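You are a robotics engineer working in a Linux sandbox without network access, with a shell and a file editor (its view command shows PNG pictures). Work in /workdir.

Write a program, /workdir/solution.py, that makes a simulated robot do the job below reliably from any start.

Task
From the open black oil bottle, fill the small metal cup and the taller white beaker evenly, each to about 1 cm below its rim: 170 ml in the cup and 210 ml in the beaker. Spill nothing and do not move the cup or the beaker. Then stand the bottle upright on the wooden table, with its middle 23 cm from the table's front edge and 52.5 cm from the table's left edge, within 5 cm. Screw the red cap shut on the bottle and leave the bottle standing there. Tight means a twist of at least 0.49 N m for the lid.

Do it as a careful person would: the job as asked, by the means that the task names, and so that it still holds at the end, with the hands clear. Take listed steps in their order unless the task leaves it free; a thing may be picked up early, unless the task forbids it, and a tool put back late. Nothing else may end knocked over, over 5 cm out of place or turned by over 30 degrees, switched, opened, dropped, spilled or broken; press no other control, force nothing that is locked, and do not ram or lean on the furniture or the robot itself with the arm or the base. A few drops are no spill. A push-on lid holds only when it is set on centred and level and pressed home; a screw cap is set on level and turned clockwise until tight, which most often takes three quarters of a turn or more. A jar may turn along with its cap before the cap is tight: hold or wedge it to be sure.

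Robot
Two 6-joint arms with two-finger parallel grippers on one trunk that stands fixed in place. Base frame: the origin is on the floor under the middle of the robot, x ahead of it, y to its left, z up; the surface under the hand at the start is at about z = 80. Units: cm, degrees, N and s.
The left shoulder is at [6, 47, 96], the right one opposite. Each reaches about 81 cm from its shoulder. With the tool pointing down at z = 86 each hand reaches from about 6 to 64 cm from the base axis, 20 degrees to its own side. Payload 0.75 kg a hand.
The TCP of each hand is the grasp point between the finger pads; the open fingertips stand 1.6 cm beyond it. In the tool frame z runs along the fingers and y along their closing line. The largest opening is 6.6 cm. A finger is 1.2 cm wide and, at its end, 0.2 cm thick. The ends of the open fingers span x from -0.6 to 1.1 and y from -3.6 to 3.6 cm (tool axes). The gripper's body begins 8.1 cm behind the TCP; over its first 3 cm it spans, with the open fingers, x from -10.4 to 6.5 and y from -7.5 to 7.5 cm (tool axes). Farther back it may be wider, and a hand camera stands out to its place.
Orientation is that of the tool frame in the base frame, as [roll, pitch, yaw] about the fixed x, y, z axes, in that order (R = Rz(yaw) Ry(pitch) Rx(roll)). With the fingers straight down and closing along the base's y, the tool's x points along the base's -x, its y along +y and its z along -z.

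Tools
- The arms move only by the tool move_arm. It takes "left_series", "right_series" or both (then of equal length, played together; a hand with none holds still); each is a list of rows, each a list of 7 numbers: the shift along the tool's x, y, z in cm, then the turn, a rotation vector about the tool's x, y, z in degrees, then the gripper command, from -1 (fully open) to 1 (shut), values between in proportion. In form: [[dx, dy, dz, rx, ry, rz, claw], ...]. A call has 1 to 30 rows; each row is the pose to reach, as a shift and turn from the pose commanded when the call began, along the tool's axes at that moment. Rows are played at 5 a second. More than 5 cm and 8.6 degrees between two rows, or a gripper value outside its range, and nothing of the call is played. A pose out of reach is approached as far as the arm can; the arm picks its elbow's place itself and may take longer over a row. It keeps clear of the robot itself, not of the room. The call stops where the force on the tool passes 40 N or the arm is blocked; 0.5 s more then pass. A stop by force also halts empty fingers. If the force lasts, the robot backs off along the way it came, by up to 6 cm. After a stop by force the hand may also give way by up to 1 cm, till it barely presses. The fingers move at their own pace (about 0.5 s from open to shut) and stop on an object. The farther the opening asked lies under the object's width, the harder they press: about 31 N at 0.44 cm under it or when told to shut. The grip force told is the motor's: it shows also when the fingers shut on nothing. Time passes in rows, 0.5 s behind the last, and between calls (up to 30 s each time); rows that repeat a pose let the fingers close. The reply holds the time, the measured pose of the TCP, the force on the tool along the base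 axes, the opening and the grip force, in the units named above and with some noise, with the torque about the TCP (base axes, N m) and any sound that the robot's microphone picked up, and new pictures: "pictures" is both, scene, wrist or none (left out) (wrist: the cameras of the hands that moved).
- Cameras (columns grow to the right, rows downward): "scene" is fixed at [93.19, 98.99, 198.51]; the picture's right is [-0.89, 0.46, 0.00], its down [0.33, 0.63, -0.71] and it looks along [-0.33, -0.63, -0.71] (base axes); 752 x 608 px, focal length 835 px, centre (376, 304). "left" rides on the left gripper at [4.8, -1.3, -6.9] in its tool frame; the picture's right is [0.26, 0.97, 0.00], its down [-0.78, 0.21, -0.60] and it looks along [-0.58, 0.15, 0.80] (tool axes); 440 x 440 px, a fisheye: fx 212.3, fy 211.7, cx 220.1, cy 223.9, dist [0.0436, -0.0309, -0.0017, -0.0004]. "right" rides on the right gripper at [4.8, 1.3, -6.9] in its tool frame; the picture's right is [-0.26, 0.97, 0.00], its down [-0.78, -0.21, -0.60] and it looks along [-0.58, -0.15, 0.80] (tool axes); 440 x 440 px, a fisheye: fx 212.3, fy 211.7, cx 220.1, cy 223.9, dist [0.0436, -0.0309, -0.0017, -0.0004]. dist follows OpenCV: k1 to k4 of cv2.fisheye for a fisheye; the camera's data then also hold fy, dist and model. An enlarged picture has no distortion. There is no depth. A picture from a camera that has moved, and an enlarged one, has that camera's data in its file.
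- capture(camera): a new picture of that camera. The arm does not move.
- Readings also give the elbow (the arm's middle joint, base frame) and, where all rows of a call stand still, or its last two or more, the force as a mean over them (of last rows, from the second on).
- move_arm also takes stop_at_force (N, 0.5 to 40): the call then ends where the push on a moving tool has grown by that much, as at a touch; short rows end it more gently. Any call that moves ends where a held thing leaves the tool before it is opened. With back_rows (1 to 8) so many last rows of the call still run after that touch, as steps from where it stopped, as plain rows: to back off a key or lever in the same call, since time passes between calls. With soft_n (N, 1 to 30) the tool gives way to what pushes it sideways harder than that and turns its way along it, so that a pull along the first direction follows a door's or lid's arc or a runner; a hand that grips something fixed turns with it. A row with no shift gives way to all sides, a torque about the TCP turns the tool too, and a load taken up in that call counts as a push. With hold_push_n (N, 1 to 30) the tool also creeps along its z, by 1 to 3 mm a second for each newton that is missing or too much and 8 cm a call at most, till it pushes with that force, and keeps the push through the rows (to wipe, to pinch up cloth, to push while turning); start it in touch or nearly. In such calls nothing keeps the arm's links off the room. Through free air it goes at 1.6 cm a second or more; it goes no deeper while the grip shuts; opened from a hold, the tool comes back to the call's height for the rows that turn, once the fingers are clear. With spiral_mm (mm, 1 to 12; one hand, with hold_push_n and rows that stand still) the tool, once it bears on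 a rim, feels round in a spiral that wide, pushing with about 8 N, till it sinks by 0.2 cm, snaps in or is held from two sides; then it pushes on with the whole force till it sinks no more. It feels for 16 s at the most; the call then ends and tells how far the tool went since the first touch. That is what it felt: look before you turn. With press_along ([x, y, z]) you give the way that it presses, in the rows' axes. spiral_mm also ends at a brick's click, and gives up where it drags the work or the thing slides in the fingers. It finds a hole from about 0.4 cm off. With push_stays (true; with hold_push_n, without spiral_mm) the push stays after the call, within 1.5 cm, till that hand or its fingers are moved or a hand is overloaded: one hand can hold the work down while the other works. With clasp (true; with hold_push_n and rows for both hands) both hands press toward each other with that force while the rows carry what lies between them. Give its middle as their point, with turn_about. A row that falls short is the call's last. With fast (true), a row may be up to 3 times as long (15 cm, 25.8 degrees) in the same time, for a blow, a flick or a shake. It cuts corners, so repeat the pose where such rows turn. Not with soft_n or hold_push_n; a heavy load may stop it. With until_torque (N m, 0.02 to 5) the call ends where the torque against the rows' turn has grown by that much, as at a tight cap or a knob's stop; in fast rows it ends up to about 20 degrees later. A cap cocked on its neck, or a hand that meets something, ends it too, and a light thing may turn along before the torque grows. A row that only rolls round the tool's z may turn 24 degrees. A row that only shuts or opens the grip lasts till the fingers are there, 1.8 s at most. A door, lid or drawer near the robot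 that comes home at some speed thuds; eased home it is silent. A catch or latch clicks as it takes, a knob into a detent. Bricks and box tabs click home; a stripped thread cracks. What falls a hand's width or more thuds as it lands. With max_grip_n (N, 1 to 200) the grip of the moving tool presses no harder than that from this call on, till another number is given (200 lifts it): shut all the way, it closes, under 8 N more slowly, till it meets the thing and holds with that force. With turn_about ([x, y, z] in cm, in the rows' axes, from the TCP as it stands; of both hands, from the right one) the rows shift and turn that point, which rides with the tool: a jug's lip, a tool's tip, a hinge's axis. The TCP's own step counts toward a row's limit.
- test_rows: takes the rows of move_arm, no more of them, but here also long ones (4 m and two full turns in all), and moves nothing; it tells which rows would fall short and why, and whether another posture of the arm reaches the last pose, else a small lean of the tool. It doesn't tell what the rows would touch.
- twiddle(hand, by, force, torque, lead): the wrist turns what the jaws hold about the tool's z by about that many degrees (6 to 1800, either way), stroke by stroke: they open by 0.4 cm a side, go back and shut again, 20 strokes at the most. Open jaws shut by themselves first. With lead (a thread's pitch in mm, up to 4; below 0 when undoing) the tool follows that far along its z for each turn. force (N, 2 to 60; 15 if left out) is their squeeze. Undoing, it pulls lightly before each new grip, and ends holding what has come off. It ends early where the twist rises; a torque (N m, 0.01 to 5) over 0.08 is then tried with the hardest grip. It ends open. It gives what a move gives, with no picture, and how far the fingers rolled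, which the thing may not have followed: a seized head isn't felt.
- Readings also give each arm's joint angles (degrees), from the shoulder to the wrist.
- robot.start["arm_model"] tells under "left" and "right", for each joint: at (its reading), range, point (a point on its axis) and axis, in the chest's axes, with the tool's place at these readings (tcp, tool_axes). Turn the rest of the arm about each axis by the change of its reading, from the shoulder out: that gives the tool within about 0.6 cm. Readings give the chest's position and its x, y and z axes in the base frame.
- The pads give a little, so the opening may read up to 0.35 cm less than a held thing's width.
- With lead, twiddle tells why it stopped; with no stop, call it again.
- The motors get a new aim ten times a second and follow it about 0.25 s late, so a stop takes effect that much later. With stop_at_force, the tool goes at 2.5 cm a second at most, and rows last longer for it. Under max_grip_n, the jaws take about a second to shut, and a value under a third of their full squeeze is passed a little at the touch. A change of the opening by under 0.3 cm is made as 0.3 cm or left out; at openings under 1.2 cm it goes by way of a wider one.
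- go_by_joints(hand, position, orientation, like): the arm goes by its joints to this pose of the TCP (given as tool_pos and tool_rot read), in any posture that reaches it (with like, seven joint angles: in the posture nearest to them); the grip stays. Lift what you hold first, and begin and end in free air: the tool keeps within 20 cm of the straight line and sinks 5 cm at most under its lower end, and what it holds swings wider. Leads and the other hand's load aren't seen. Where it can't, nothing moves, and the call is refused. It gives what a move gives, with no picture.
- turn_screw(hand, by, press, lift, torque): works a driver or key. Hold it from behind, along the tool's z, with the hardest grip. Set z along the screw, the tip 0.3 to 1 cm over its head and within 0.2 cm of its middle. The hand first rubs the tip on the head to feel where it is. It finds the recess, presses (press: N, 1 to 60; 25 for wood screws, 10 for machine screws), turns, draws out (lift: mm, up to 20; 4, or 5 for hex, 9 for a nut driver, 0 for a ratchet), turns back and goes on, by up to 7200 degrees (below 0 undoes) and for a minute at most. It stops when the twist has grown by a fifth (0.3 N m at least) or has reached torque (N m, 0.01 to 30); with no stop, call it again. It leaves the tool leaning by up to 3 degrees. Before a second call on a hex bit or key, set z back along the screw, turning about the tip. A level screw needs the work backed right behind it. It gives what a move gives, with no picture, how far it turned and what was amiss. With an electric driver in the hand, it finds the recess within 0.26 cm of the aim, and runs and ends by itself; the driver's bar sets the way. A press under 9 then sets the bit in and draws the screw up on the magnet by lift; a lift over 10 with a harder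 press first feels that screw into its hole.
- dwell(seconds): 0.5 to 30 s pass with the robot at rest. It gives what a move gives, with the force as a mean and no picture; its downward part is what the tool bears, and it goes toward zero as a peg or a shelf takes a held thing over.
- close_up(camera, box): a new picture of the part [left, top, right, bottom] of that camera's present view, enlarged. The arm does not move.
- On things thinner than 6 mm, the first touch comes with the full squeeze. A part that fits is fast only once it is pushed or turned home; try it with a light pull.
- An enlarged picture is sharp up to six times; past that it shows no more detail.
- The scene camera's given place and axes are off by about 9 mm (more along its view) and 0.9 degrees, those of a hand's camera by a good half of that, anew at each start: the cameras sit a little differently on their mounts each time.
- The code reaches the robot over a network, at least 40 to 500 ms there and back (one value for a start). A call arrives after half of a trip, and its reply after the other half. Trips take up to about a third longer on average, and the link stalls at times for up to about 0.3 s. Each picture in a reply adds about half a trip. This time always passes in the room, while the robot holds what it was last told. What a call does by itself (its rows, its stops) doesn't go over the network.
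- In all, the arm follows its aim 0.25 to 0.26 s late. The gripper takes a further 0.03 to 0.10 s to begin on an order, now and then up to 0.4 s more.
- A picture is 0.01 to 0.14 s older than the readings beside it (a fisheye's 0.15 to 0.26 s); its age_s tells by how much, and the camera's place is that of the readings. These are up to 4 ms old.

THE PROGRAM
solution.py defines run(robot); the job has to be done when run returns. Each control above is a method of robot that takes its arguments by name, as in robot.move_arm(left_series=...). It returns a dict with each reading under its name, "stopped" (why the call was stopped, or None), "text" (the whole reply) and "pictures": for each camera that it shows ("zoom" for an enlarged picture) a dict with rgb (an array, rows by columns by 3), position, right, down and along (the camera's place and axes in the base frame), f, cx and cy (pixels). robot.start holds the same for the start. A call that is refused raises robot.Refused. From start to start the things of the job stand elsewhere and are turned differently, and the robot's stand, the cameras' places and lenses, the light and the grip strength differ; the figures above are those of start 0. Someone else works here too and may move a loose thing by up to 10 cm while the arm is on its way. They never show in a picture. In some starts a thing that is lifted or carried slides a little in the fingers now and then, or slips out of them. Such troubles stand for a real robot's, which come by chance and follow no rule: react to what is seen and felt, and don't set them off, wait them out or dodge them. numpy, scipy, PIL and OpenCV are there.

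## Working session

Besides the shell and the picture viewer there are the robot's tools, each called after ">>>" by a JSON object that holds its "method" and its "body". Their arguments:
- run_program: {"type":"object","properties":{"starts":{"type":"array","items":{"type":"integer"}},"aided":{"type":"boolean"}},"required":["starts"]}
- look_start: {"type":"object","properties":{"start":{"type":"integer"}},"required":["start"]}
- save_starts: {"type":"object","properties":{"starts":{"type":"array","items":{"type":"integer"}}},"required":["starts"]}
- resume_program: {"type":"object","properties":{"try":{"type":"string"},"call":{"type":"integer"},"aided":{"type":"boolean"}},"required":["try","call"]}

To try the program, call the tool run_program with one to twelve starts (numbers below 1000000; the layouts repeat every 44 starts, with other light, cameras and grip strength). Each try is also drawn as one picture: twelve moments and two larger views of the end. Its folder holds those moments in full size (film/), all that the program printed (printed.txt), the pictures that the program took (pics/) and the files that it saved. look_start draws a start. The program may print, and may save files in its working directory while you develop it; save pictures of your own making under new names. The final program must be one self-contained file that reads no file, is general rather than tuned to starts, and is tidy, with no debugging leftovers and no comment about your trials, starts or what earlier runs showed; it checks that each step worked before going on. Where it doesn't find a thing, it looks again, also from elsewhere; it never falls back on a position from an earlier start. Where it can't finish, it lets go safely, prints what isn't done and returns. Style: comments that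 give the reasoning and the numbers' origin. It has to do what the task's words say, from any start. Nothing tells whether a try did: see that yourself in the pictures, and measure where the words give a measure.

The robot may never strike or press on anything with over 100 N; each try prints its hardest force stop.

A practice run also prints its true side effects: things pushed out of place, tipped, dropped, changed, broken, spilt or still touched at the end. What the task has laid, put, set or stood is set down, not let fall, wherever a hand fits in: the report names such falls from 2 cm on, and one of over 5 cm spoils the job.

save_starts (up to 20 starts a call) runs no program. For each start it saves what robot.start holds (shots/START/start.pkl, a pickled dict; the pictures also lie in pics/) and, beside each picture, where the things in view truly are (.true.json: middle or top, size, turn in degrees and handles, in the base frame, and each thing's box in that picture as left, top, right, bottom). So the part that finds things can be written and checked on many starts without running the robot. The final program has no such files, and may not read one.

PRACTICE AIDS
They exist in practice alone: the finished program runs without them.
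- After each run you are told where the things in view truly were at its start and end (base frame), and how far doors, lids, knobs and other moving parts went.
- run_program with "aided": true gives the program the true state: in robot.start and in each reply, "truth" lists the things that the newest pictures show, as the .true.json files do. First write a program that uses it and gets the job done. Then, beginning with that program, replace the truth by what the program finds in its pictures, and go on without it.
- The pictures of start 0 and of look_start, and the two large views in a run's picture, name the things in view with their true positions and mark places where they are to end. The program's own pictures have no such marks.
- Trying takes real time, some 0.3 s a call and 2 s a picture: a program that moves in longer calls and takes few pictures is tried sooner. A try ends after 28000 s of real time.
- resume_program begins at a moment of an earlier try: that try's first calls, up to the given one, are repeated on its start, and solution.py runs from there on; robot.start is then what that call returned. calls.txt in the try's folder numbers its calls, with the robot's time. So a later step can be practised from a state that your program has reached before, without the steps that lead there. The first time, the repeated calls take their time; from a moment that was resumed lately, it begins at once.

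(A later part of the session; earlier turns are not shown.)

```bash
cd /workdir && cat src/a_base.py src/b_arm.py src/c_view.py src/h_find.py
```

```text
import contextlib
import copy
import itertools
import math

import cv2
import numpy as np
from scipy import ndimage
from scipy.optimize import least_squares
from scipy.sparse.csgraph import dijkstra
from scipy.spatial.distance import cdist
from scipy.spatial.transform import Rotation

UP = np.array([0.0, 0.0, 1.0])


class Unfinished(Exception):
    """A step can't be done; the text says why."""


class Setback(Exception):
    """Something is not as planned; the step may be planned and tried anew."""


# ---------------------------------------------------------------------------------------------
# Geometry. A pose is a 4 x 4 matrix; lengths are in cm and angles in degrees.
# ---------------------------------------------------------------------------------------------

def unit(v):
    v = np.asarray(v, float)
    return v / np.linalg.norm(v, axis=-1, keepdims=True)


def rot_y(a):
    c, s = math.cos(math.radians(a)), math.sin(math.radians(a))
    return np.array([[c, 0.0, s], [0.0, 1.0, 0.0], [-s, 0.0, c]])


def rot_z(a):
    c, s = math.cos(math.radians(a)), math.sin(math.radians(a))
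    return np.array([[c, -s, 0.0], [s, c, 0.0], [0.0, 0.0, 1.0]])


def rot_vec(v):
    return cv2.Rodrigues(np.radians(np.asarray(v, float)))[0]


def vec_of(R):
    return Rotation.from_matrix(R).as_rotvec(degrees=True)


def heading(a):
    return rot_z(a)[:, 0]


def azimuth(v):
    return math.degrees(math.atan2(v[1], v[0]))


def wrap(a, period=360.0):
    return (a + period / 2) % period - period / 2


def angle_between(a, b):
    return math.degrees(math.acos(np.clip(unit(a) @ unit(b), -1.0, 1.0)))


def pose(R=None, p=(0.0, 0.0, 0.0)):
    T = np.eye(4)
    if R is not None:
        T[:3, :3] = R
    T[:3, 3] = p
    return T


def inverse(T):
    return pose(T[:3, :3].T, -T[:3, :3].T @ T[:3, 3])


def apply(T, points):
    return np.asarray(points, float) @ T[:3, :3].T + T[:3, 3]


def shifted(T, d):
    return pose(T[:3, :3], T[:3, 3] + d)


def turned(T, v, about):
    """T turned by the rotation vector v (base axes) about a point."""
    R = rot_vec(v)
    return pose(R @ T[:3, :3], about + R @ (T[:3, 3] - about))


def gap(A, B):
    """Distance and angle between two poses."""
    cos = (np.trace(A[:3, :3].T @ B[:3, :3]) - 1) / 2
    return np.linalg.norm(A[:3, 3] - B[:3, 3]), math.degrees(math.acos(np.clip(cos, -1, 1)))


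def blend(A, B, t):
    R = A[:3, :3] @ rot_vec(t * vec_of(A[:3, :3].T @ B[:3, :3]))
    return pose(R, (1 - t) * A[:3, 3] + t * B[:3, 3])


def line(A, B, step=2.5, turn=5.0):
    """Poses from just after A up to B, evenly spaced."""
    d, a = gap(A, B)
    n = max(1, math.ceil(max(d / step, a / turn)))
    return [blend(A, B, (i + 1) / n) for i in range(n)]


def tool_axes(az, pitch):
    """Fingers toward azimuth az and pitched down by pitch, with the hand's camera below them."""
    return rot_z(az) @ rot_y(90.0 + pitch)


# ---------------------------------------------------------------------------------------------
# The arms
# ---------------------------------------------------------------------------------------------

JOINTS = [0, 1, 3, 4, 5, 6]     # the third of the seven joints in the readings is a dummy
OPEN, SHUT = -1.0, 1.0
FULL_OPENING = 6.6
# Half width of each joint's friction band, unloaded: it stays put until its command is this far off.
FRICTION = np.array([0.16, 0.25, 0.42, 0.15, 0.25, 0.17])
# The shoulder's burden is the torque of gravity on it, in degrees of sag. Lifting a bottle at growing
# reach shows that its motor lifts freely up to this burden, slowly at 0.1 more and not at all at 0.2 more.
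EASY_BURDEN = 2.25


class Kinematics:
    """Closed-form model of one arm (waist, shoulder, elbow, three wrist axes through a point)."""

    def __init__(self, start, side):
        m = start["arm_model"][side]
        chest = np.array(start["chest position"])
        pts = np.array(m["point"]) + chest
        self.sign = m["axis"][0][2]                     # the left arm's readings are mirrored
        self.shoulder = pts[1]
        self.upper = np.linalg.norm(pts[3] - pts[1])
        self.fore = np.linalg.norm(pts[5] - pts[3])
        self.hand = np.linalg.norm(np.array(m["tcp"]) + chest - pts[5])
        upper = rot_z(-self.sign * m["at"][0]) @ (pts[3] - pts[1])
        self.bend = math.degrees(math.atan2(upper[0], upper[2])) - m["at"][1]
        self.low, self.high = np.array(m["range"])[JOINTS].T

    def moved(self, offset, shift):
        """This arm with its joints' zeros off by offset and its base by shift."""
        kin = copy.copy(self)
        kin.shoulder, kin.low, kin.high = self.shoulder + shift, self.low + offset, self.high + offset
        return kin

    def chain(self, q):
        """Elbow, wrist and tool pose at the joint angles q."""
        waist = rot_z(self.sign * q[0])
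        elbow = self.shoulder + self.upper * (waist @ rot_y(q[1] + self.bend))[:, 2]
        fore = waist @ rot_y(q[1] + q[2])
        wrist = elbow + self.fore * fore[:, 2]
        R = fore @ rot_z(self.sign * q[3]) @ rot_y(q[4]) @ rot_z(self.sign * q[5])
        return elbow, wrist, pose(R, wrist + self.hand * R[:, 2])

    def solve(self, T):
        """Both wrist solutions for a pose, elbow up; joint ranges are not applied."""
        w = T[:3, 3] - self.hand * T[:3, 2] - self.shoulder
        d = math.sqrt(w @ w)
        if not 12.0 < d < self.upper + self.fore - 0.05:
            return []
        az = azimuth(w)
        lean = math.degrees(math.atan2(math.hypot(w[0], w[1]), w[2]))
        a = math.degrees(math.acos((self.upper ** 2 + d * d - self.fore ** 2) / (2 * self.upper * d)))
        b = math.degrees(math.acos((self.fore ** 2 + d * d - self.upper ** 2) / (2 * self.fore * d)))
        q1 = lean - a - self.bend
        M = (rot_z(az) @ rot_y(lean + b)).T @ T[:3, :3]
        pitch = math.degrees(math.acos(max(-1.0, min(1.0, M[2, 2]))))
        r1 = math.degrees(math.atan2(M[1, 2], M[0, 2]))
        r2 = math.degrees(math.atan2(M[2, 1], -M[2, 0]))
        s = self.sign
        return [np.array([s * az, q1, lean + b - q1, wrap(s * (r1 + f)), k * pitch, wrap(s * (r2 + f))])
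                for k, f in ((1, 0.0), (-1, 180.0))]

    def sag(self, q, load):
        """How far the joints' commands must lie beyond q to bear the arm and a load (kg). The factors
        (degrees per cm of lever) come from comparing commands with readings in free air."""
        elbow, wrist, T = self.chain(q)
        upper, fore, hand = np.diff([self.shoulder, elbow, wrist, T[:3, 3]], axis=0) @ heading(self.sign * q[0])
        forearm = rot_z(self.sign * q[0]) @ rot_y(q[1] + q[2])
        droop = (0.4 + load) * np.array([T[1, 2], -T[0, 2], 0.0])
        return np.array([
            0.0, -0.1 - 0.035 * upper - 0.021 * fore - 0.008 * hand - 0.017 * load * (upper + fore + hand),
            -0.013 * fore - 0.005 * hand - 0.008 * load * (fore + hand),
            self.sign * forearm[:, 2] @ droop, (forearm @ rot_z(self.sign * q[3]))[:, 1] @ droop, 0.0])

    def burden(self, q, load):
        return -self.sag(q, load)[1]

    def margin(self, q):
        """Degrees to the nearest joint stop, to the stretched elbow or to the straight wrist."""
        return min((q - self.low).min(), (self.high - q).min(), q[2] - self.bend - 8.0,
                   abs(q[4]) - 8.0)

    def follow(self, q, poses):
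        """Joint angles along a path of poses that begins near q, or None where it breaks."""
        out = []
        for T in poses:
            near = [s for s in self.solve(T) if s[4] * q[4] > 0]
            if not near:
                return None
            nxt = q + wrap(near[0] - q)
            if np.abs(nxt - q).max() > 45.0:
                return None
            out.append(nxt)
            q = nxt
        return out


# One sigma of the six joint offsets (degrees), and of the arm's place in the scene camera's frame (cm).
ERROR_SPREAD = np.array([1.2, 1.2, 1.2, 2.5, 1.5, 2.5, 1.5, 1.5, 0.6])

# The gripper as balls (x, y, z, radius in tool axes): wrist and motor, the fingers' rails, the
# camera, and the block opposite the camera. Their bounds are those given for the gripper's body.
GRIPPER_BALLS = np.array(
    [[0, 0, -20, 4.5], [0, 0, -16, 4.2], [0, 0, -12, 4.0]]
    + [[x, y, -9.6, 2.2] for x in (-1.5, 1.5) for y in (-5.6, -2.8, 0.0, 2.8, 5.6)]
    + [[4.6, 0, -8.8, 2.4], [4.2, 0, -12, 2.4], [-5, 0, -12, 3.0], [-7.8, 0, -10.5, 3.2], [-8.2, 0, -13.5, 3.2]])
# One finger, with y from its pad.
FINGER_BALLS = np.array([[0.3, 0.2, 1.1, 0.6], [0.3, 0.45, -0.3, 0.8], [0.2, 0.9, -2.0, 1.2],
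                         [0.9, 1.6, -4.3, 1.6], [-0.9, 1.5, -4.5, 1.5], [1.0, 1.8, -6.5, 1.9],
                         [-1.0, 1.8, -6.5, 1.9]])


def hand_balls(opening):
    finger = FINGER_BALLS + [0, opening / 2, 0, 0]
    return np.concatenate([GRIPPER_BALLS, finger, finger * [1, -1, 1, 1]])


def placed(T, balls):
    return np.column_stack([apply(T, balls[:, :3]), balls[:, 3]])


def body_balls(kin, q, opening):
    """The whole arm as balls in the base frame: five each for upper arm and forearm, then the hand."""
    elbow, wrist, T = kin.chain(q)
    t = np.linspace(0.0, 0.8, 5)[:, None]
    links = np.concatenate([kin.shoulder + t * (elbow - kin.shoulder), elbow + t * (wrist - elbow)])
    return np.concatenate([np.column_stack([links, [5.5, 5, 5, 5, 5.5, 6, 5.5, 4.5, 4.5, 4.5]]),
                           placed(T, hand_balls(opening))])


# ---------------------------------------------------------------------------------------------
# Pictures
# ---------------------------------------------------------------------------------------------

class View:
    """A picture with its camera. T is the camera's pose (x right, y down, z along the view)."""

    def __init__(self, data, camera):
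        self.camera = camera
        self.rgb = np.asarray(data["rgb"])
        self.f = np.array([data["f"], data.get("fy", data["f"])], float)
        self.c = np.array([data["cx"], data["cy"]], float) - 0.5    # pixel middles are whole numbers
        self.dist = np.asarray(data["dist"]) if data.get("model") == "fisheye" else None
        u, _, vt = np.linalg.svd(np.array([data["right"], data["down"], data["along"]], float).T)
        self.given = pose(u @ vt, data["position"])
        self.T = self.given
        self.pixels = self.rgb.astype(np.float32)
        self.hidden = np.zeros(self.rgb.shape[:2], np.uint8)
        if self.dist is not None:       # a fisheye's picture is round
            self.hidden[:] = 1
            cv2.circle(self.hidden, tuple(int(v) for v in self.c), int(1.06 * self.f[0]), 0, -1)
        self.maps = {}
        # The weakest edge that counts: a few times what the picture's grain alone gives.
        slope = ndimage.gaussian_filter(self.pixels.mean(2), 1.2, order=(0, 1))
        self.grain = max(1.0, 4.0 * float(np.percentile(np.abs(slope), 40)))

    def copy(self):
        """The same picture with its own mask of what is hidden."""
        view = copy.copy(self)
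        view.hidden, view.maps = self.hidden.copy(), {}
        return view

    def usable(self, uv):
        """Whether these pixels lie in the picture and nothing known hides them."""
        h, w = self.hidden.shape
        u, v = np.rint(uv[..., 0]).astype(int), np.rint(uv[..., 1]).astype(int)
        inside = (u >= 3) & (u < w - 3) & (v >= 3) & (v < h - 3)
        return inside & (self.hidden[np.clip(v, 0, h - 1), np.clip(u, 0, w - 1)] == 0)

    def warp(self, t):
        k, s = self.dist, t * t
        return t * (1 + s * (k[0] + s * (k[1] + s * (k[2] + s * k[3]))))

    def project(self, points, T=None):
        T = self.T if T is None else T
        p = (np.asarray(points, float) - T[:3, 3]) @ T[:3, :3]
        if self.dist is None:
            return self.c + self.f * p[..., :2] / np.maximum(p[..., 2:], 1e-3)
        r = np.maximum(np.linalg.norm(p[..., :2], axis=-1, keepdims=True), 1e-9)
        t = np.arctan2(r, p[..., 2:])
        return self.c + self.f * p[..., :2] / r * (self.warp(np.minimum(t, 1.4)) + np.maximum(t - 1.4, 0))

    def rays(self, uv):
        xy = (np.asarray(uv, float) - self.c) / self.f
        if self.dist is None:
            return unit(np.concatenate([xy, np.ones_like(xy[..., :1])], -1)) @ self.T[:3, :3].T
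        r = np.maximum(np.linalg.norm(xy, axis=-1, keepdims=True), 1e-9)
        grid = np.linspace(0.0, 1.4, 400)
        t = np.interp(r, self.warp(grid), grid)
        return np.concatenate([xy / r * np.sin(t), np.cos(t)], -1) @ self.T[:3, :3].T

    def on_plane(self, uv, z):
        d = self.rays(uv)
        return self.T[:3, 3] + d * (z - self.T[2, 3]) / np.minimum(d[..., 2:], -1e-3)


# ---------------------------------------------------------------------------------------------
# Finding the table and the things on it
# ---------------------------------------------------------------------------------------------

def hide_balls(view, balls, grow=0.0):
    """Marks what balls (base frame) cover in a picture."""
    ring = circle(0.0, 1.0, 16)
    for ball in balls:
        to = ball[:3] - view.T[:3, 3]
        if to @ view.T[:3, 2] > ball[3] + grow:
            side = unit(np.cross(to, [0.01, 0.02, 1.0]))
            rim = ball[:3] + (ball[3] + grow) * ring @ np.array([side, np.cross(unit(to), side), to])
            cv2.fillConvexPoly(view.hidden, np.clip(view.project(rim), -3000, 3000).astype(np.int32), 1)
    view.maps.clear()


def grid(xs, ys, z):
    return np.stack(np.meshgrid(xs, ys, [z], indexing="ij"), -1)[:, :, 0]


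def ramp(x, zero, one):
    return np.clip((x - zero) / (one - zero), 0.0, 1.0)


def rough_table(view):
    """The table's pose, by laying its rectangle over the orange of the picture seen from above."""
    xs, ys = np.arange(0.0, 120.0), np.arange(-110.0, 110.0)
    uv = view.project(grid(xs, ys, TABLE_Z))
    r, _, b = np.moveaxis(sample(cv2.GaussianBlur(view.pixels, (0, 0), 1.5), uv), 2, 0)
    # Wood has less than 0.55 as much blue as red; floor, robot and wall have 0.7 or more.
    wood = ((2 * ramp(b / (r + 1), 0.72, 0.58) * ramp(r, 40, 70) - 1) * view.usable(uv)).astype(np.float32)
    border = 5
    mask = np.pad(np.ones((int(TABLE_DEPTH), int(TABLE_WIDTH)), np.float32), border, constant_values=-1)
    score = cv2.matchTemplate(wood, mask, cv2.TM_CCORR)
    i, j = np.unravel_index(score.argmax(), score.shape)
    if score[i, j] < 0.2 * TABLE_DEPTH * TABLE_WIDTH:
        return None
    return pose(None, [xs[i] + (mask.shape[0] - 1) / 2, ys[j] + (mask.shape[1] - 1) / 2, TABLE_Z])


def wood_colour(view, table):
    uv = view.project(apply(table, grid(np.linspace(-27, 27, 28), np.linspace(-50, 50, 50), 0.0)))
    colours = sample(view.pixels, uv)[view.usable(uv)]
    return np.median(colours, 0) if len(colours) else np.median(view.pixels, (0, 1))


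# How much a colour, as a share of the wood's in each channel, looks like each thing. Anything
# grey has well over the wood's share of blue; the cap has about half its share of green.
def looks_black(c):
    return ramp(c[..., 2] / c[..., 0], 1.1, 1.35) * (0.4 + 0.6 * ramp(c[..., 0], 0.55, 0.35))


def looks_grey(c):
    return ramp(c[..., 2] / c[..., 0], 1.03, 1.25) * ramp(c[..., 0], 0.15, 0.35)


def looks_red(c):
    return ramp(c[..., 1] / c[..., 0], 0.9, 0.7)


class Thing:
    """A thing of the job. T is its pose as last seen (origin under its middle), or None."""

    def __init__(self, name, shape, looks, boxes=None, balls=None, weight=0.0):
        self.name, self.shape, self.looks = name, shape, looks
        self.round = boxes is None
        self.boxes = boxes              # as an obstacle: (half length, half width, height) each
        self.balls, self.weight = balls, weight     # as a load
        self.T = None

    @property
    def place(self):
        return self.T[:3, 3]

    @property
    def top(self):
        return apply(self.T, [0.0, 0.0, self.shape.height])

    def standing(self, T, shift, turn=0.0):
        """A node for it standing on the table near T."""
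        return Node(T, (shift, shift, 0, 0, 0, 0 if self.round else turn))

    def distance(self, points, T):
        p = (points - T[:3, 3]) @ T[:3, :3]
        if self.round:
            out = np.hypot(p[:, 0], p[:, 1]) - self.shape.high[0]
            return np.hypot(np.maximum(out, 0), np.maximum(p[:, 2] - self.shape.height, 0))
        return np.linalg.norm(np.maximum(np.abs(p)[:, None] - self.boxes, 0), axis=2).min(1)

    def corners(self, T=None):
        """Few points whose hull is nearly the thing."""
        rings = [r[::len(r) // 8] for r in self.shape.rings]
        return apply(self.T if T is None else T, np.concatenate(rings if self.round else rings[2::3]))


class Vessel(Thing):
    """inside is the height of its floor, and its inner radius at the floor and at the rim."""

    def __init__(self, name, shape, wanted, inside):
        super().__init__(name, shape, looks_grey)
        self.wanted, self.filled = wanted, 0.0      # ml
        self.floor, self.narrow, self.wide = inside
        self.dry = {}                   # its inner colour while empty, by camera

    def radius(self, z):
        return self.narrow + (self.wide - self.narrow) * (z - self.floor) / (self.shape.height - self.floor)

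    def volume(self, z):
        r = self.radius(z)
        return math.pi * (z - self.floor) * (self.narrow ** 2 + self.narrow * r + r * r) / 3


def candidates(view, thing, table, near=None, reach=0.0):
    """Poses on the table where outline and colour speak for the thing, best first, with scores."""
    colours = (cv2.GaussianBlur(view.pixels, (0, 0), 1.0) + 3) / (wood_colour(view, table) + 3)
    likeness = np.where(view.hidden, 0.3, thing.looks(colours)).astype(np.float32)
    shape, found, step = thing.shape, [], 0.6
    tile = grid(np.arange(-7.2, 7.3, step), np.arange(-7.2, 7.3, step), 0.0).reshape(-1, 1, 3)
    for middle in apply(table, grid(np.arange(-22.5, 23, 15), np.arange(-45, 46, 15), 0.0)).reshape(-1, 3):
        if near is not None and np.abs(middle - near)[:2].max() > reach + 7.5:
            continue
        ppcm = view.f[0] / np.linalg.norm(middle - view.T[:3, 3])
        inside = shape.middle + np.outer(np.linspace(-0.4, 0.45, 8), UP * shape.height)
        colour = sample(likeness, view.project(middle + tile + inside)).mean(1)
        spots = middle + tile[colour > 0.25]
        for yaw in [0.0] if thing.round else np.arange(0.0, 180.0, 10.0):
            if not len(spots):
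                break
            T = pose(rot_z(yaw), middle)
            points, outward = shape.outline(apply(inverse(T), view.T[:3, 3]), 48)
            normal = unit(view.project(apply(T, points + 0.01 * outward)) - view.project(apply(T, points)))
            uv = view.project(spots + points @ T[:3, :3].T)
            score = edge_score(view, shape.channels, uv, normal, 1, max(2, round(step * ppcm)))
            score += 0.4 * colour[colour > 0.25]
            found += [(score[k], pose(T[:3, :3], spots[k, 0])) for k in np.argsort(-score)[:40:4]]
    best = []
    for score, T in sorted(found, key=lambda f: -f[0]):
        if near is None or np.linalg.norm(T[:2, 3] - near[:2]) <= reach:
            if all(gap(T, other)[0] > 4.0 for _, other in best):
                best.append((score, T))
        if len(best) == 3:
            break
    return best
```

```bash
cd /workdir && cat src/j_plan.py src/k_choose.py
```

```text
# ---------------------------------------------------------------------------------------------
# Ways through the room
# ---------------------------------------------------------------------------------------------

PLATFORM_X, PLATFORM_Z = 18.5, 83.8     # front edge and top of the robot's own platform
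JOINT_WEIGHTS = np.array([1.6, 1.6, 1.2, 0.6, 0.8, 0.4])    # roughly how far each joint throws the hand


def effort(a, b):
    return float(np.linalg.norm((b - a) * JOINT_WEIGHTS))


def between(a, b, step=4.0):
    """Postures from just after a up to b, on a straight line of the joints."""
    n = max(1, math.ceil(np.abs((b - a) * JOINT_WEIGHTS).max() / step))
    return [a + (b - a) * (i + 1) / n for i in range(n)]


class Space:
    """The room as one arm meets it. load is a thing in the fingers with its pose in the tool's frame.
    places puts things elsewhere (None: out of the way), and other replaces the other arm's balls."""

    def __init__(self, scene, hand, opening=FULL_OPENING, load=None, places=None, other=None):
        self.kin, self.opening, self.load = hand.kin, opening, load
        self.weight = load[0].weight if load else 0.0
        self.places = {t: t.T for t in scene.standing()} | (places or {})
        self.places = {t: T for t, T in self.places.items() if T is not None}
        self.other = scene.rig.other(hand).balls() if other is None else other
        # A thing that hasn't been found might stand anywhere.
        self.floor = TABLE_Z + max([0.0] + [t.shape.height for t in scene.things[:3] if t.T is None])
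        self.back = scene.table[0, 3] + TABLE_DEPTH / 2 + 8.0       # a wall stands behind the table

    def balls(self, q):
        balls = body_balls(self.kin, q, self.opening)[2:]
        if self.load:
            thing, grasp = self.load
            return np.concatenate([balls, placed(self.kin.chain(q)[2] @ grasp, thing.balls)])
        return balls

    def gaps(self, balls):
        """The distance of each ball from everything in the way."""
        p = balls[:, :3]
        foot = np.hypot(*(p[:, :2] - self.kin.shoulder[:2]).T)
        base = np.hypot(np.maximum(foot - 9.0, 0), np.maximum(p[:, 2] - 100.0, 0))
        base[:3] = np.inf
        d = [p[:, 2] - self.floor, self.back - p[:, 0], p[:, 0] + 12.0, base,
             np.hypot(np.maximum(p[:, 0] - PLATFORM_X, 0), np.maximum(p[:, 2] - PLATFORM_Z, 0))]
        d += [thing.distance(p, T) for thing, T in self.places.items()]
        if len(self.other):
            d.append((cdist(p, self.other[:, :3]) - self.other[:, 3]).min(1) - 1.0)
        return np.min(d, axis=0) - balls[:, 3]

    def nearest_thing(self, q):
        balls = self.balls(q)
        return min([99.0] + [(t.distance(balls[:, :3], T) - balls[:, 3]).min() for t, T in self.places.items()])

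    def room(self, q):
        balls = self.balls(q)
        own = (cdist(balls[12:, :3], balls[:4, :3]) - balls[12:, 3:] - balls[:4, 3]).min()
        return min(self.gaps(balls).min(), own)

    def overload(self, q):
        return self.kin.burden(q, self.weight) - EASY_BURDEN

    def strain(self, path):
        """What a path's grade loses by coming near the limit of the shoulder's strength."""
        return 3.0 * max(0.0, max(map(self.overload, path)) + 0.05)

    def paths(self, poses, need, margin=3.0):
        """Each way for the arm to follow the poses with need cm of room and margin degrees from its
        limits, with a grade up to 1 for how much it has of both and how little it is strained."""
        for q in self.kin.solve(poses[0]):
            path = self.kin.follow(q, poses)
            if path and (spare := min(map(self.kin.margin, path))) > margin:
                if (room := min(map(self.room, path))) > need:
                    yield path, min(1.0, spare / 20.0, room / 3.5) - self.strain(path)

    def allows(self, q, need):
        if min((q - self.kin.low).min(), (self.kin.high - q).min()) < 1.0:
            return False
        if self.load and self.load[0].shape is BOTTLE:  # open: it stays within 25 degrees of upright
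            if (self.kin.chain(q)[2] @ self.load[1])[2, 2] < 0.9:
                return False
        return self.room(q) >= need

    def stopovers(self, a, b, count):
        """Postures to go by: the tool between both ends, but higher and scattered."""
        rng, A, B = np.random.default_rng(0), self.kin.chain(a)[2], self.kin.chain(b)[2]
        for i in range(count):
            t = rng.choice([0.0, 1.0, rng.uniform()])
            T = shifted(blend(A, B, t), [*rng.normal(0, 2 + 12 * i / count, 2), rng.uniform(0, 25)])
            T = turned(T, [0, 0, rng.normal(0, 40 * i / count)], T[:3, 3])
            yield from self.kin.solve(T)
            if not self.load:
                yield a + t * (b - a) + rng.normal([0, -25, 0, 0, 0, 0], [10, 15, 20, 20, 20, 20])

    def route(self, a, b, need=3.0, count=60):
        """Postures from a to b that keep need cm from everything (less near an end that has less),
        or None. Shortest way over scattered stopovers; a leg is checked only when it is wanted."""
        ends = [(self.kin.chain(q)[2][:3, 3], self.room(q)) for q in (a, b)]
        heaviest = max(0.0, self.overload(a), self.overload(b)) + 0.02

        def free(q):
            tool = self.kin.chain(q)[2][:3, 3]
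            rooms = [room - 0.2 + 0.15 * np.linalg.norm(tool - p) for p, room in ends]
            return self.overload(q) < heaviest and self.allows(q, min([need] + rooms))

        if all(map(free, between(a, b))):
            return between(a, b)
        nodes = np.array([a, b] + [q for q in self.stopovers(a, b, count) if free(q)])
        cost = cdist(*[nodes * JOINT_WEIGHTS] * 2) + 5.0
        cost[0, 1] = cost[1, 0] = np.inf
        checked = set()
        for _ in range(3 * count):
            length, before = dijkstra(cost, indices=1, return_predecessors=True)
            if not np.isfinite(length[0]):
                break
            way = [0]
            while way[-1] != 1:
                way.append(before[way[-1]])
            for i, j in zip(way, way[1:]):
                if (i, j) not in checked and not all(map(free, between(nodes[i], nodes[j]))):
                    cost[i, j] = cost[j, i] = np.inf
                    break
                checked.add((i, j))
            else:
                return [q for i, j in zip(way, way[1:]) for q in between(nodes[i], nodes[j])]
        return None


def in_sight(eye, points, balls):
    """The share of the points that no ball hides from the eye."""
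    to, at = points - eye, balls[:, :3] - eye
    along = np.clip(to @ at.T / (to * to).sum(1)[:, None], 0.0, 1.0)
    miss = np.linalg.norm(along[..., None] * to[:, None] - at, axis=2)
    return float((miss > balls[:, 3]).all(1).mean())


# ---------------------------------------------------------------------------------------------
# Choosing grasps and postures. The right arm pours and holds the bottle, since the cup and the
# beaker stand on its side; the left one brings the cap.
# ---------------------------------------------------------------------------------------------

PADS = np.array([0.3, 0.0, 1.0])    # where the fingers bear on a thing, in the tool's frame
BODY_WIDTH, NECK_WIDTH, CAP_WIDTH = 5.75, 3.3, 3.85     # as the opening reads on them
# Holds across the bottle's flat sides, as (pitch, height): over its middle, so that its weight
# doesn't twist it in the fingers, and high enough for the hand to clear the table while pouring.
BODY_HOLDS = [(10.0, 11.0), (0.0, 12.5), (20.0, 12.5)]
# Leaning, the hand reaches farther than straight down; under 38 degrees its camera meets the table.
CAP_PITCHES = (55.0, 45.0, 65.0, 38.0)
CAP_HOLD = 1.3      # the pads' height on the cap, which leaves the fingertips 0.5 cm over the table
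# With the elbow's reading under this, the joints' friction passes for a force of 40 N and stops the arm.
BENT_ELBOW = 41.0
NOBODY = np.zeros((0, 4))


class Grasp:
    """A way to take a thing: tool is the hand's pose in the thing's frame, and the hand comes in
    along the thing-frame vector entry."""

    def __init__(self, az, pitch, height, width, entry=None):
        R = tool_axes(az, pitch)
        self.hold, self.width = (pitch, height), width
        self.tool = pose(R, height * UP - R @ PADS)
        self.entry = 7.0 * R[:, 2] - UP if entry is None else entry

    def poses(self, T, lift=4.0):
        """From the lifted pose down to the grasp and out again."""
        at = T @ self.tool
        return [shifted(at, lift * UP), at] + line(at, shifted(at, -T[:3, :3] @ self.entry), 4.0)

    def clears(self, thing):
        balls = placed(self.tool, GRIPPER_BALLS)
        return (thing.distance(balls[:, :3], np.eye(4)) - balls[:, 3]).min() > 0.0


def body_grasps(holds):
    return [Grasp(az, pitch, height, BODY_WIDTH, 10.5 * heading(az) - UP)
            for pitch, height in holds for az in (0.0, 180.0)]


def neck_grasps():
    return [Grasp(az, pitch, 20.7, NECK_WIDTH) for pitch in (50.0, 30.0) for az in range(0, 360, 20)]


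def cap_grasps(pitch):
    return [Grasp(az, pitch, CAP_HOLD, CAP_WIDTH) for az in range(0, 360, 15)]


def reachable(scene, hand, thing, T, grasps, other=None):
    """(grade, grasp, postures along its poses) for the grasps that fit a thing at T, best first."""
    space = Space(scene, hand, places={thing: None}, other=other)
    space.weight, found = thing.weight, []
    if thing is scene.cap:      # the fingertips and the camera must come close to the table
        space.floor = TABLE_Z - 3.0
    for grasp in grasps:
        if grasp.clears(thing):
            found += [(grade - effort(hand.joints, path[-1]) / 1000, grasp, path)
                      for path, grade in space.paths(grasp.poses(T), 1.2)]
    return sorted(found, key=lambda f: -f[0])


class Pour:
    """The bottle tilted over a flat side, its lip above a vessel and its stream toward azimuth way.
    side says which flat side goes down."""

    TILTS = np.arange(0.0, 116.0, 5.0)
    SHORT = 0.7     # the stream lands 0.3 to 1.3 cm ahead of the lip at the flow used here

    def __init__(self, vessel, way, side):
        self.top, self.way, self.side = vessel.top, way, side
        self.heights = self.path = self.strain = None

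    def bottle(self, tilt, height):
        R = rot_z(self.way) @ rot_y(tilt) @ rot_z(-90.0 * self.side)
        lip = self.top + height * UP - self.SHORT * heading(self.way)
        return pose(R, lip - R @ [0.0, 1.55 * self.side, NECK_TOP])

    def poses(self, space):
        """The hand's poses at TILTS, with the lip as low as leaves room around hand and bottle."""
        thing, grasp = space.load
        balls = np.concatenate([placed(inverse(grasp), hand_balls(BODY_WIDTH)), thing.balls])
        height, heights = 2.5, []
        for tilt in self.TILTS[::-1]:
            need = np.interp(tilt, [45.0, 80.0], [4.0, 1.7])    # more while the move is fast
            for _ in range(25):
                lack = need - space.gaps(placed(self.bottle(tilt, height), balls)).min()
                if lack < 0.05:
                    break
                height += max(lack, 0.2)
            heights.append(height)
        # Upward steps are spread over the tilts before them, which keeps the path smooth.
        heights = np.array(heights[::-1])
        self.heights = np.maximum(heights, ndimage.uniform_filter1d(heights, 3, mode="nearest"))
        return [self.bottle(t, h) @ inverse(grasp) for t, h in zip(self.TILTS, self.heights)]

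    def posture(self, tilt):
        return np.array([np.interp(tilt, self.TILTS, column) for column in np.array(self.path).T])

    def seen_from(self, eye, space):
        """How much shows of the far wall where the level will stand, and of the bottle's shoulders."""
        top = self.top
        if eye[2] - top[2] < 0.55 * np.linalg.norm((eye - top)[:2]):     # too flat to look in
            return 0.0
        far = azimuth(top - eye)
        wall = np.array([top + 3.0 * heading(far + a) - UP for a in range(-70, 71, 10)])
        shares = []
        for tilt in (80.0, 100.0):
            q = self.posture(tilt)
            arm = body_balls(space.kin, q, BODY_WIDTH)
            B = space.kin.chain(q)[2] @ space.load[1]
            neck = apply(B, [[x, 0.0, z] for x, z in ((-5, 15), (-3, 18), (0, 19), (0, 21), (3, 18), (5, 15))])
            shares += [in_sight(eye, wall, np.concatenate([arm, placed(B, BOTTLE_BALLS)]) + [0, 0, 0, 0.4]),
                       in_sight(eye, neck, arm)]
        return min(shares)


def pours(scene, vessel, grasp, poured=0.0):
    """(grade, pour, share the scene camera sees) for the ways to pour into a vessel, best first;
    poured is how much will have left the bottle by then."""
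    hand, found = scene.rig.right, []
    space = Space(scene, hand, BODY_WIDTH, (scene.bottle, grasp), {scene.bottle: None}, NOBODY)
    space.weight -= OIL_DENSITY * poured
    for way in np.arange(0.0, 360.0, 7.5):
        for side in (1, -1):
            trial = Pour(vessel, way, side)
            if not hand.kin.solve(trial.bottle(90.0, 3.0) @ inverse(grasp)):
                continue
            poses = trial.poses(space)
            drop = np.interp(85.0, Pour.TILTS, trial.heights)
            for path, _ in space.paths(poses, 1.2) if drop < 6.0 else []:
                pour = copy.copy(trial)
                pour.path, pour.strain = path, space.strain(path)
                seen = pour.seen_from(scene.camera[:3, 3], space)
                spare = min(map(hand.kin.margin, path))
                grade = min(1.0, spare / 15.0) + min(seen, 0.7) - 0.15 * drop - 2.0 * pour.strain
                found.append((grade - effort(hand.joints, path[0]) / 1000, pour, seen))
    return sorted(found, key=lambda f: -f[0])


def cap_hold(place, az, pitch):
    """The hand's pose with the pads on a cap that sits on the bottle standing at place."""
    return shifted(Grasp(az, pitch, SEATED + CAP_HOLD, CAP_WIDTH).tool, place)


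def best_stroke(scene, place, pitch, holder):
    """The widest clockwise stroke of the left hand round a bottle standing at place, as its
    postures 7.5 degrees apart; holder is the right arm's balls."""
    hand = scene.rig.left
    space = Space(scene, hand, FULL_OPENING, places={scene.bottle: None, scene.cap: None}, other=holder)
    middle, best = azimuth(place - hand.kin.shoulder), []
    for branch in (0, 1):
        run = []
        for az in middle + np.arange(75.0, -76.0, -7.5):
            T = cap_hold(place, az, pitch)
            # It must also reach 4 cm higher, where it comes from and goes to.
            q, above = hand.kin.solve(T), hand.kin.solve(shifted(T, 4.0 * UP))
            if q and above and hand.kin.margin(q[branch]) > 4.0 and space.room(q[branch]) > 1.0:
                joined = run and np.abs(q[branch] - run[-1]).max() < 25.0
                run = (run if joined else []) + [q[branch]]
            else:
                run = []
            best = max(best, run, key=len)
    while len(best) > 6 and min(best[0][2], best[-1][2]) < BENT_ELBOW:
        best = best[1:] if best[0][2] < best[-1][2] else best[:-1]
    spare = max(0, len(best) - 12) // 2     # 90 degrees are enough; keep the middle
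    return best[spare:spare + 13]


class Stand:
    """A way to stand the bottle: its pose, the right arm's postures down to it, and the pitch with
    which the left hand then brings the cap. It keeps one pitch from the table to the neck, so
    that the cap arrives level."""

    def __init__(self, T, path, pitch):
        self.T, self.path, self.pitch = T, path, pitch


def set_downs(scene, grasp, place):
    """(grade, the bottle's pose, postures down to it) for standing the held bottle at a place."""
    hand, found = scene.rig.right, []
    space = Space(scene, hand, places={scene.bottle: None, scene.cap: None}, other=NOBODY)
    back = unit(inverse(grasp)[:3, 2] * [1, 1, 0])
    for yaw in np.arange(0.0, 360.0, 7.5):
        B = pose(rot_z(yaw), place)
        at, balls = B @ inverse(grasp), placed(B, BOTTLE_BALLS)
        if all((t.distance(balls[:, :3], T) - balls[:, 3]).min() > 1.5 for t, T in space.places.items()):
            out = shifted(at, UP - 9.0 * B[:3, :3] @ back)
            poses = [shifted(at, 11.0 * UP), shifted(at, 4.0 * UP), at, blend(at, out, 0.5), out]
            found += [(grade - effort(hand.joints, path[0]) / 1000, B, path[:3])
                      for path, grade in space.paths(poses, 1.2, 1.0)]
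    return sorted(found, key=lambda f: -f[0])


def stands(scene, grasp, pitches):
    """(grade up to 1, stand) for standing the bottle so that the right hand can keep hold while the
    left screws the cap on; best first. The places lie within 3.3 cm of the goal, of the 5 allowed,
    and the nearest good one ends the search."""
    kin, found = scene.rig.right.kin, []
    inward = azimuth(kin.shoulder - scene.goal)
    for off in (0.0, 1.2, 2.3, 3.3):
        cost = 0.02 * off ** 2
        for place in [scene.goal + off * heading(inward + a) for a in range(0, 360, 45 if off else 360)]:
            usable = [pitch for pitch in pitches if len(best_stroke(scene, place, pitch, NOBODY)) > 4]
            for grade, B, path in set_downs(scene, grasp, place) if usable else []:
                if found and min(grade + 0.5, 1.0) - cost < max(f[0] for f in found) - 0.1:
                    break
                holder = body_balls(kin, path[-1], BODY_WIDTH)
                for pitch in usable:
                    span = 7.5 * (len(best_stroke(scene, place, pitch, holder)) - 1)
                    if span >= 30.0:
                        ease = min(grade + 0.5, span / 60.0, 1.0) - cost
                        found.append((ease, Stand(B, path, pitch)))
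                        if ease > 0.95 - cost:
                            return sorted(found, key=lambda f: -f[0])
        if found and max(f[0] for f in found) > 0.85 - cost:
            break
    return sorted(found, key=lambda f: -f[0])


def pouring_order(scene):
    """The cup first, unless it stands so far out that the full bottle would strain the shoulder."""
    options = pours(scene, scene.cup, inverse(body_grasps(BODY_HOLDS)[0].tool))
    easy = options and options[0][1].strain < 0.1
    return [scene.cup, scene.beaker] if easy else [scene.beaker, scene.cup]


def hold_grade(scene, hold, vessels):
    """How well the right hand can pour into the vessels and stand the bottle with this hold."""
    grasp = inverse(body_grasps([hold])[0].tool)
    plans = [pours(scene, vessel, grasp, sum(v.wanted - v.filled for v in vessels[:i]))
             for i, vessel in enumerate(vessels)] + [stands(scene, grasp, CAP_PITCHES)]
    return min(min(options[0][0], 1.0) if options else -9.0 for options in plans)


def handovers(scene, holds):
    """(grade, hand, grasp, postures, new pose) for setting the bottle where the right hand can take
    it by the body; best first. It is carried just above the table, so the way must be free."""
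    rig, bottle = scene.rig, scene.bottle
    grasps = [(hand, *way) for hand in rig.hands if not hand.held for way in
              reachable(scene, hand, bottle, bottle.T, body_grasps(BODY_HOLDS[:1]) + neck_grasps(), NOBODY)]
    others, targets = [t for t in scene.standing() if t is not bottle], []
    yaw = azimuth(bottle.T[:3, 0])
    for place in bottle.place + grid(np.arange(-25.0, 26.0, 5.0), np.arange(-20.0, 21.0, 5.0), 0.0).reshape(-1, 3):
        if (np.abs(place - scene.table[:3, 3])[:2] < [TABLE_DEPTH / 2 - 9, TABLE_WIDTH / 2 - 9]).all():
            for skew in (-60, -30, 0, 30, 60):
                turn = wrap(azimuth(place - rig.right.kin.shoulder) + skew - yaw, 180.0)
                cost = np.linalg.norm(place - bottle.place) / 40 + abs(turn) / 200
                targets.append((cost, pose(rot_z(yaw + turn), place)))
    found = []
    for cost, B in sorted(targets, key=lambda t: t[0]):
        if found and 2.0 - cost < found[0][0]:
            break
        way = [bottle.T] + line(bottle.T, B, 3.0, 10.0)
        rooms = [min([9.0] + [(t.distance(apply(T, BOTTLE_BALLS[:, :3]), t.T) - BOTTLE_BALLS[:, 3]).min()
                              for t in others]) for T in way]
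        if rooms[-1] < 2.5 or min(rooms) < min(2.0, rooms[0] - 0.3):
            continue
        takes = reachable(scene, rig.right, bottle, B, body_grasps(holds), NOBODY)
        for hand, grade, grasp, path in grasps if takes else []:
            poses = [shifted(T, 1.5 * UP) @ grasp.tool for T in way] + grasp.poses(B)[1:]
            carry = hand.kin.follow(path[1], poses)
            if carry is None or (spare := min(map(hand.kin.margin, carry))) < 3.0:
                continue
            # A bottle that slides a little is still held by its body, but not by its neck.
            grade = min(grade + 0.3, spare / 12.0, 0.8) + 0.2 * (grasp.width == BODY_WIDTH)
            grade += min(takes[0][0] + 0.2, 1.0) - cost
            space = Space(scene, hand, places={bottle: None}, other=NOBODY)
            space.weight = bottle.weight
            if space.strain(carry) > max(0.15, space.strain(carry[:1]) + 0.03):
                continue
            if (not found or grade > found[0][0] - 0.1) and min(map(space.room, carry)) > 1.5:
                found = sorted(found + [(grade, hand, grasp, path, B)], key=lambda f: -f[0])
    return found
```

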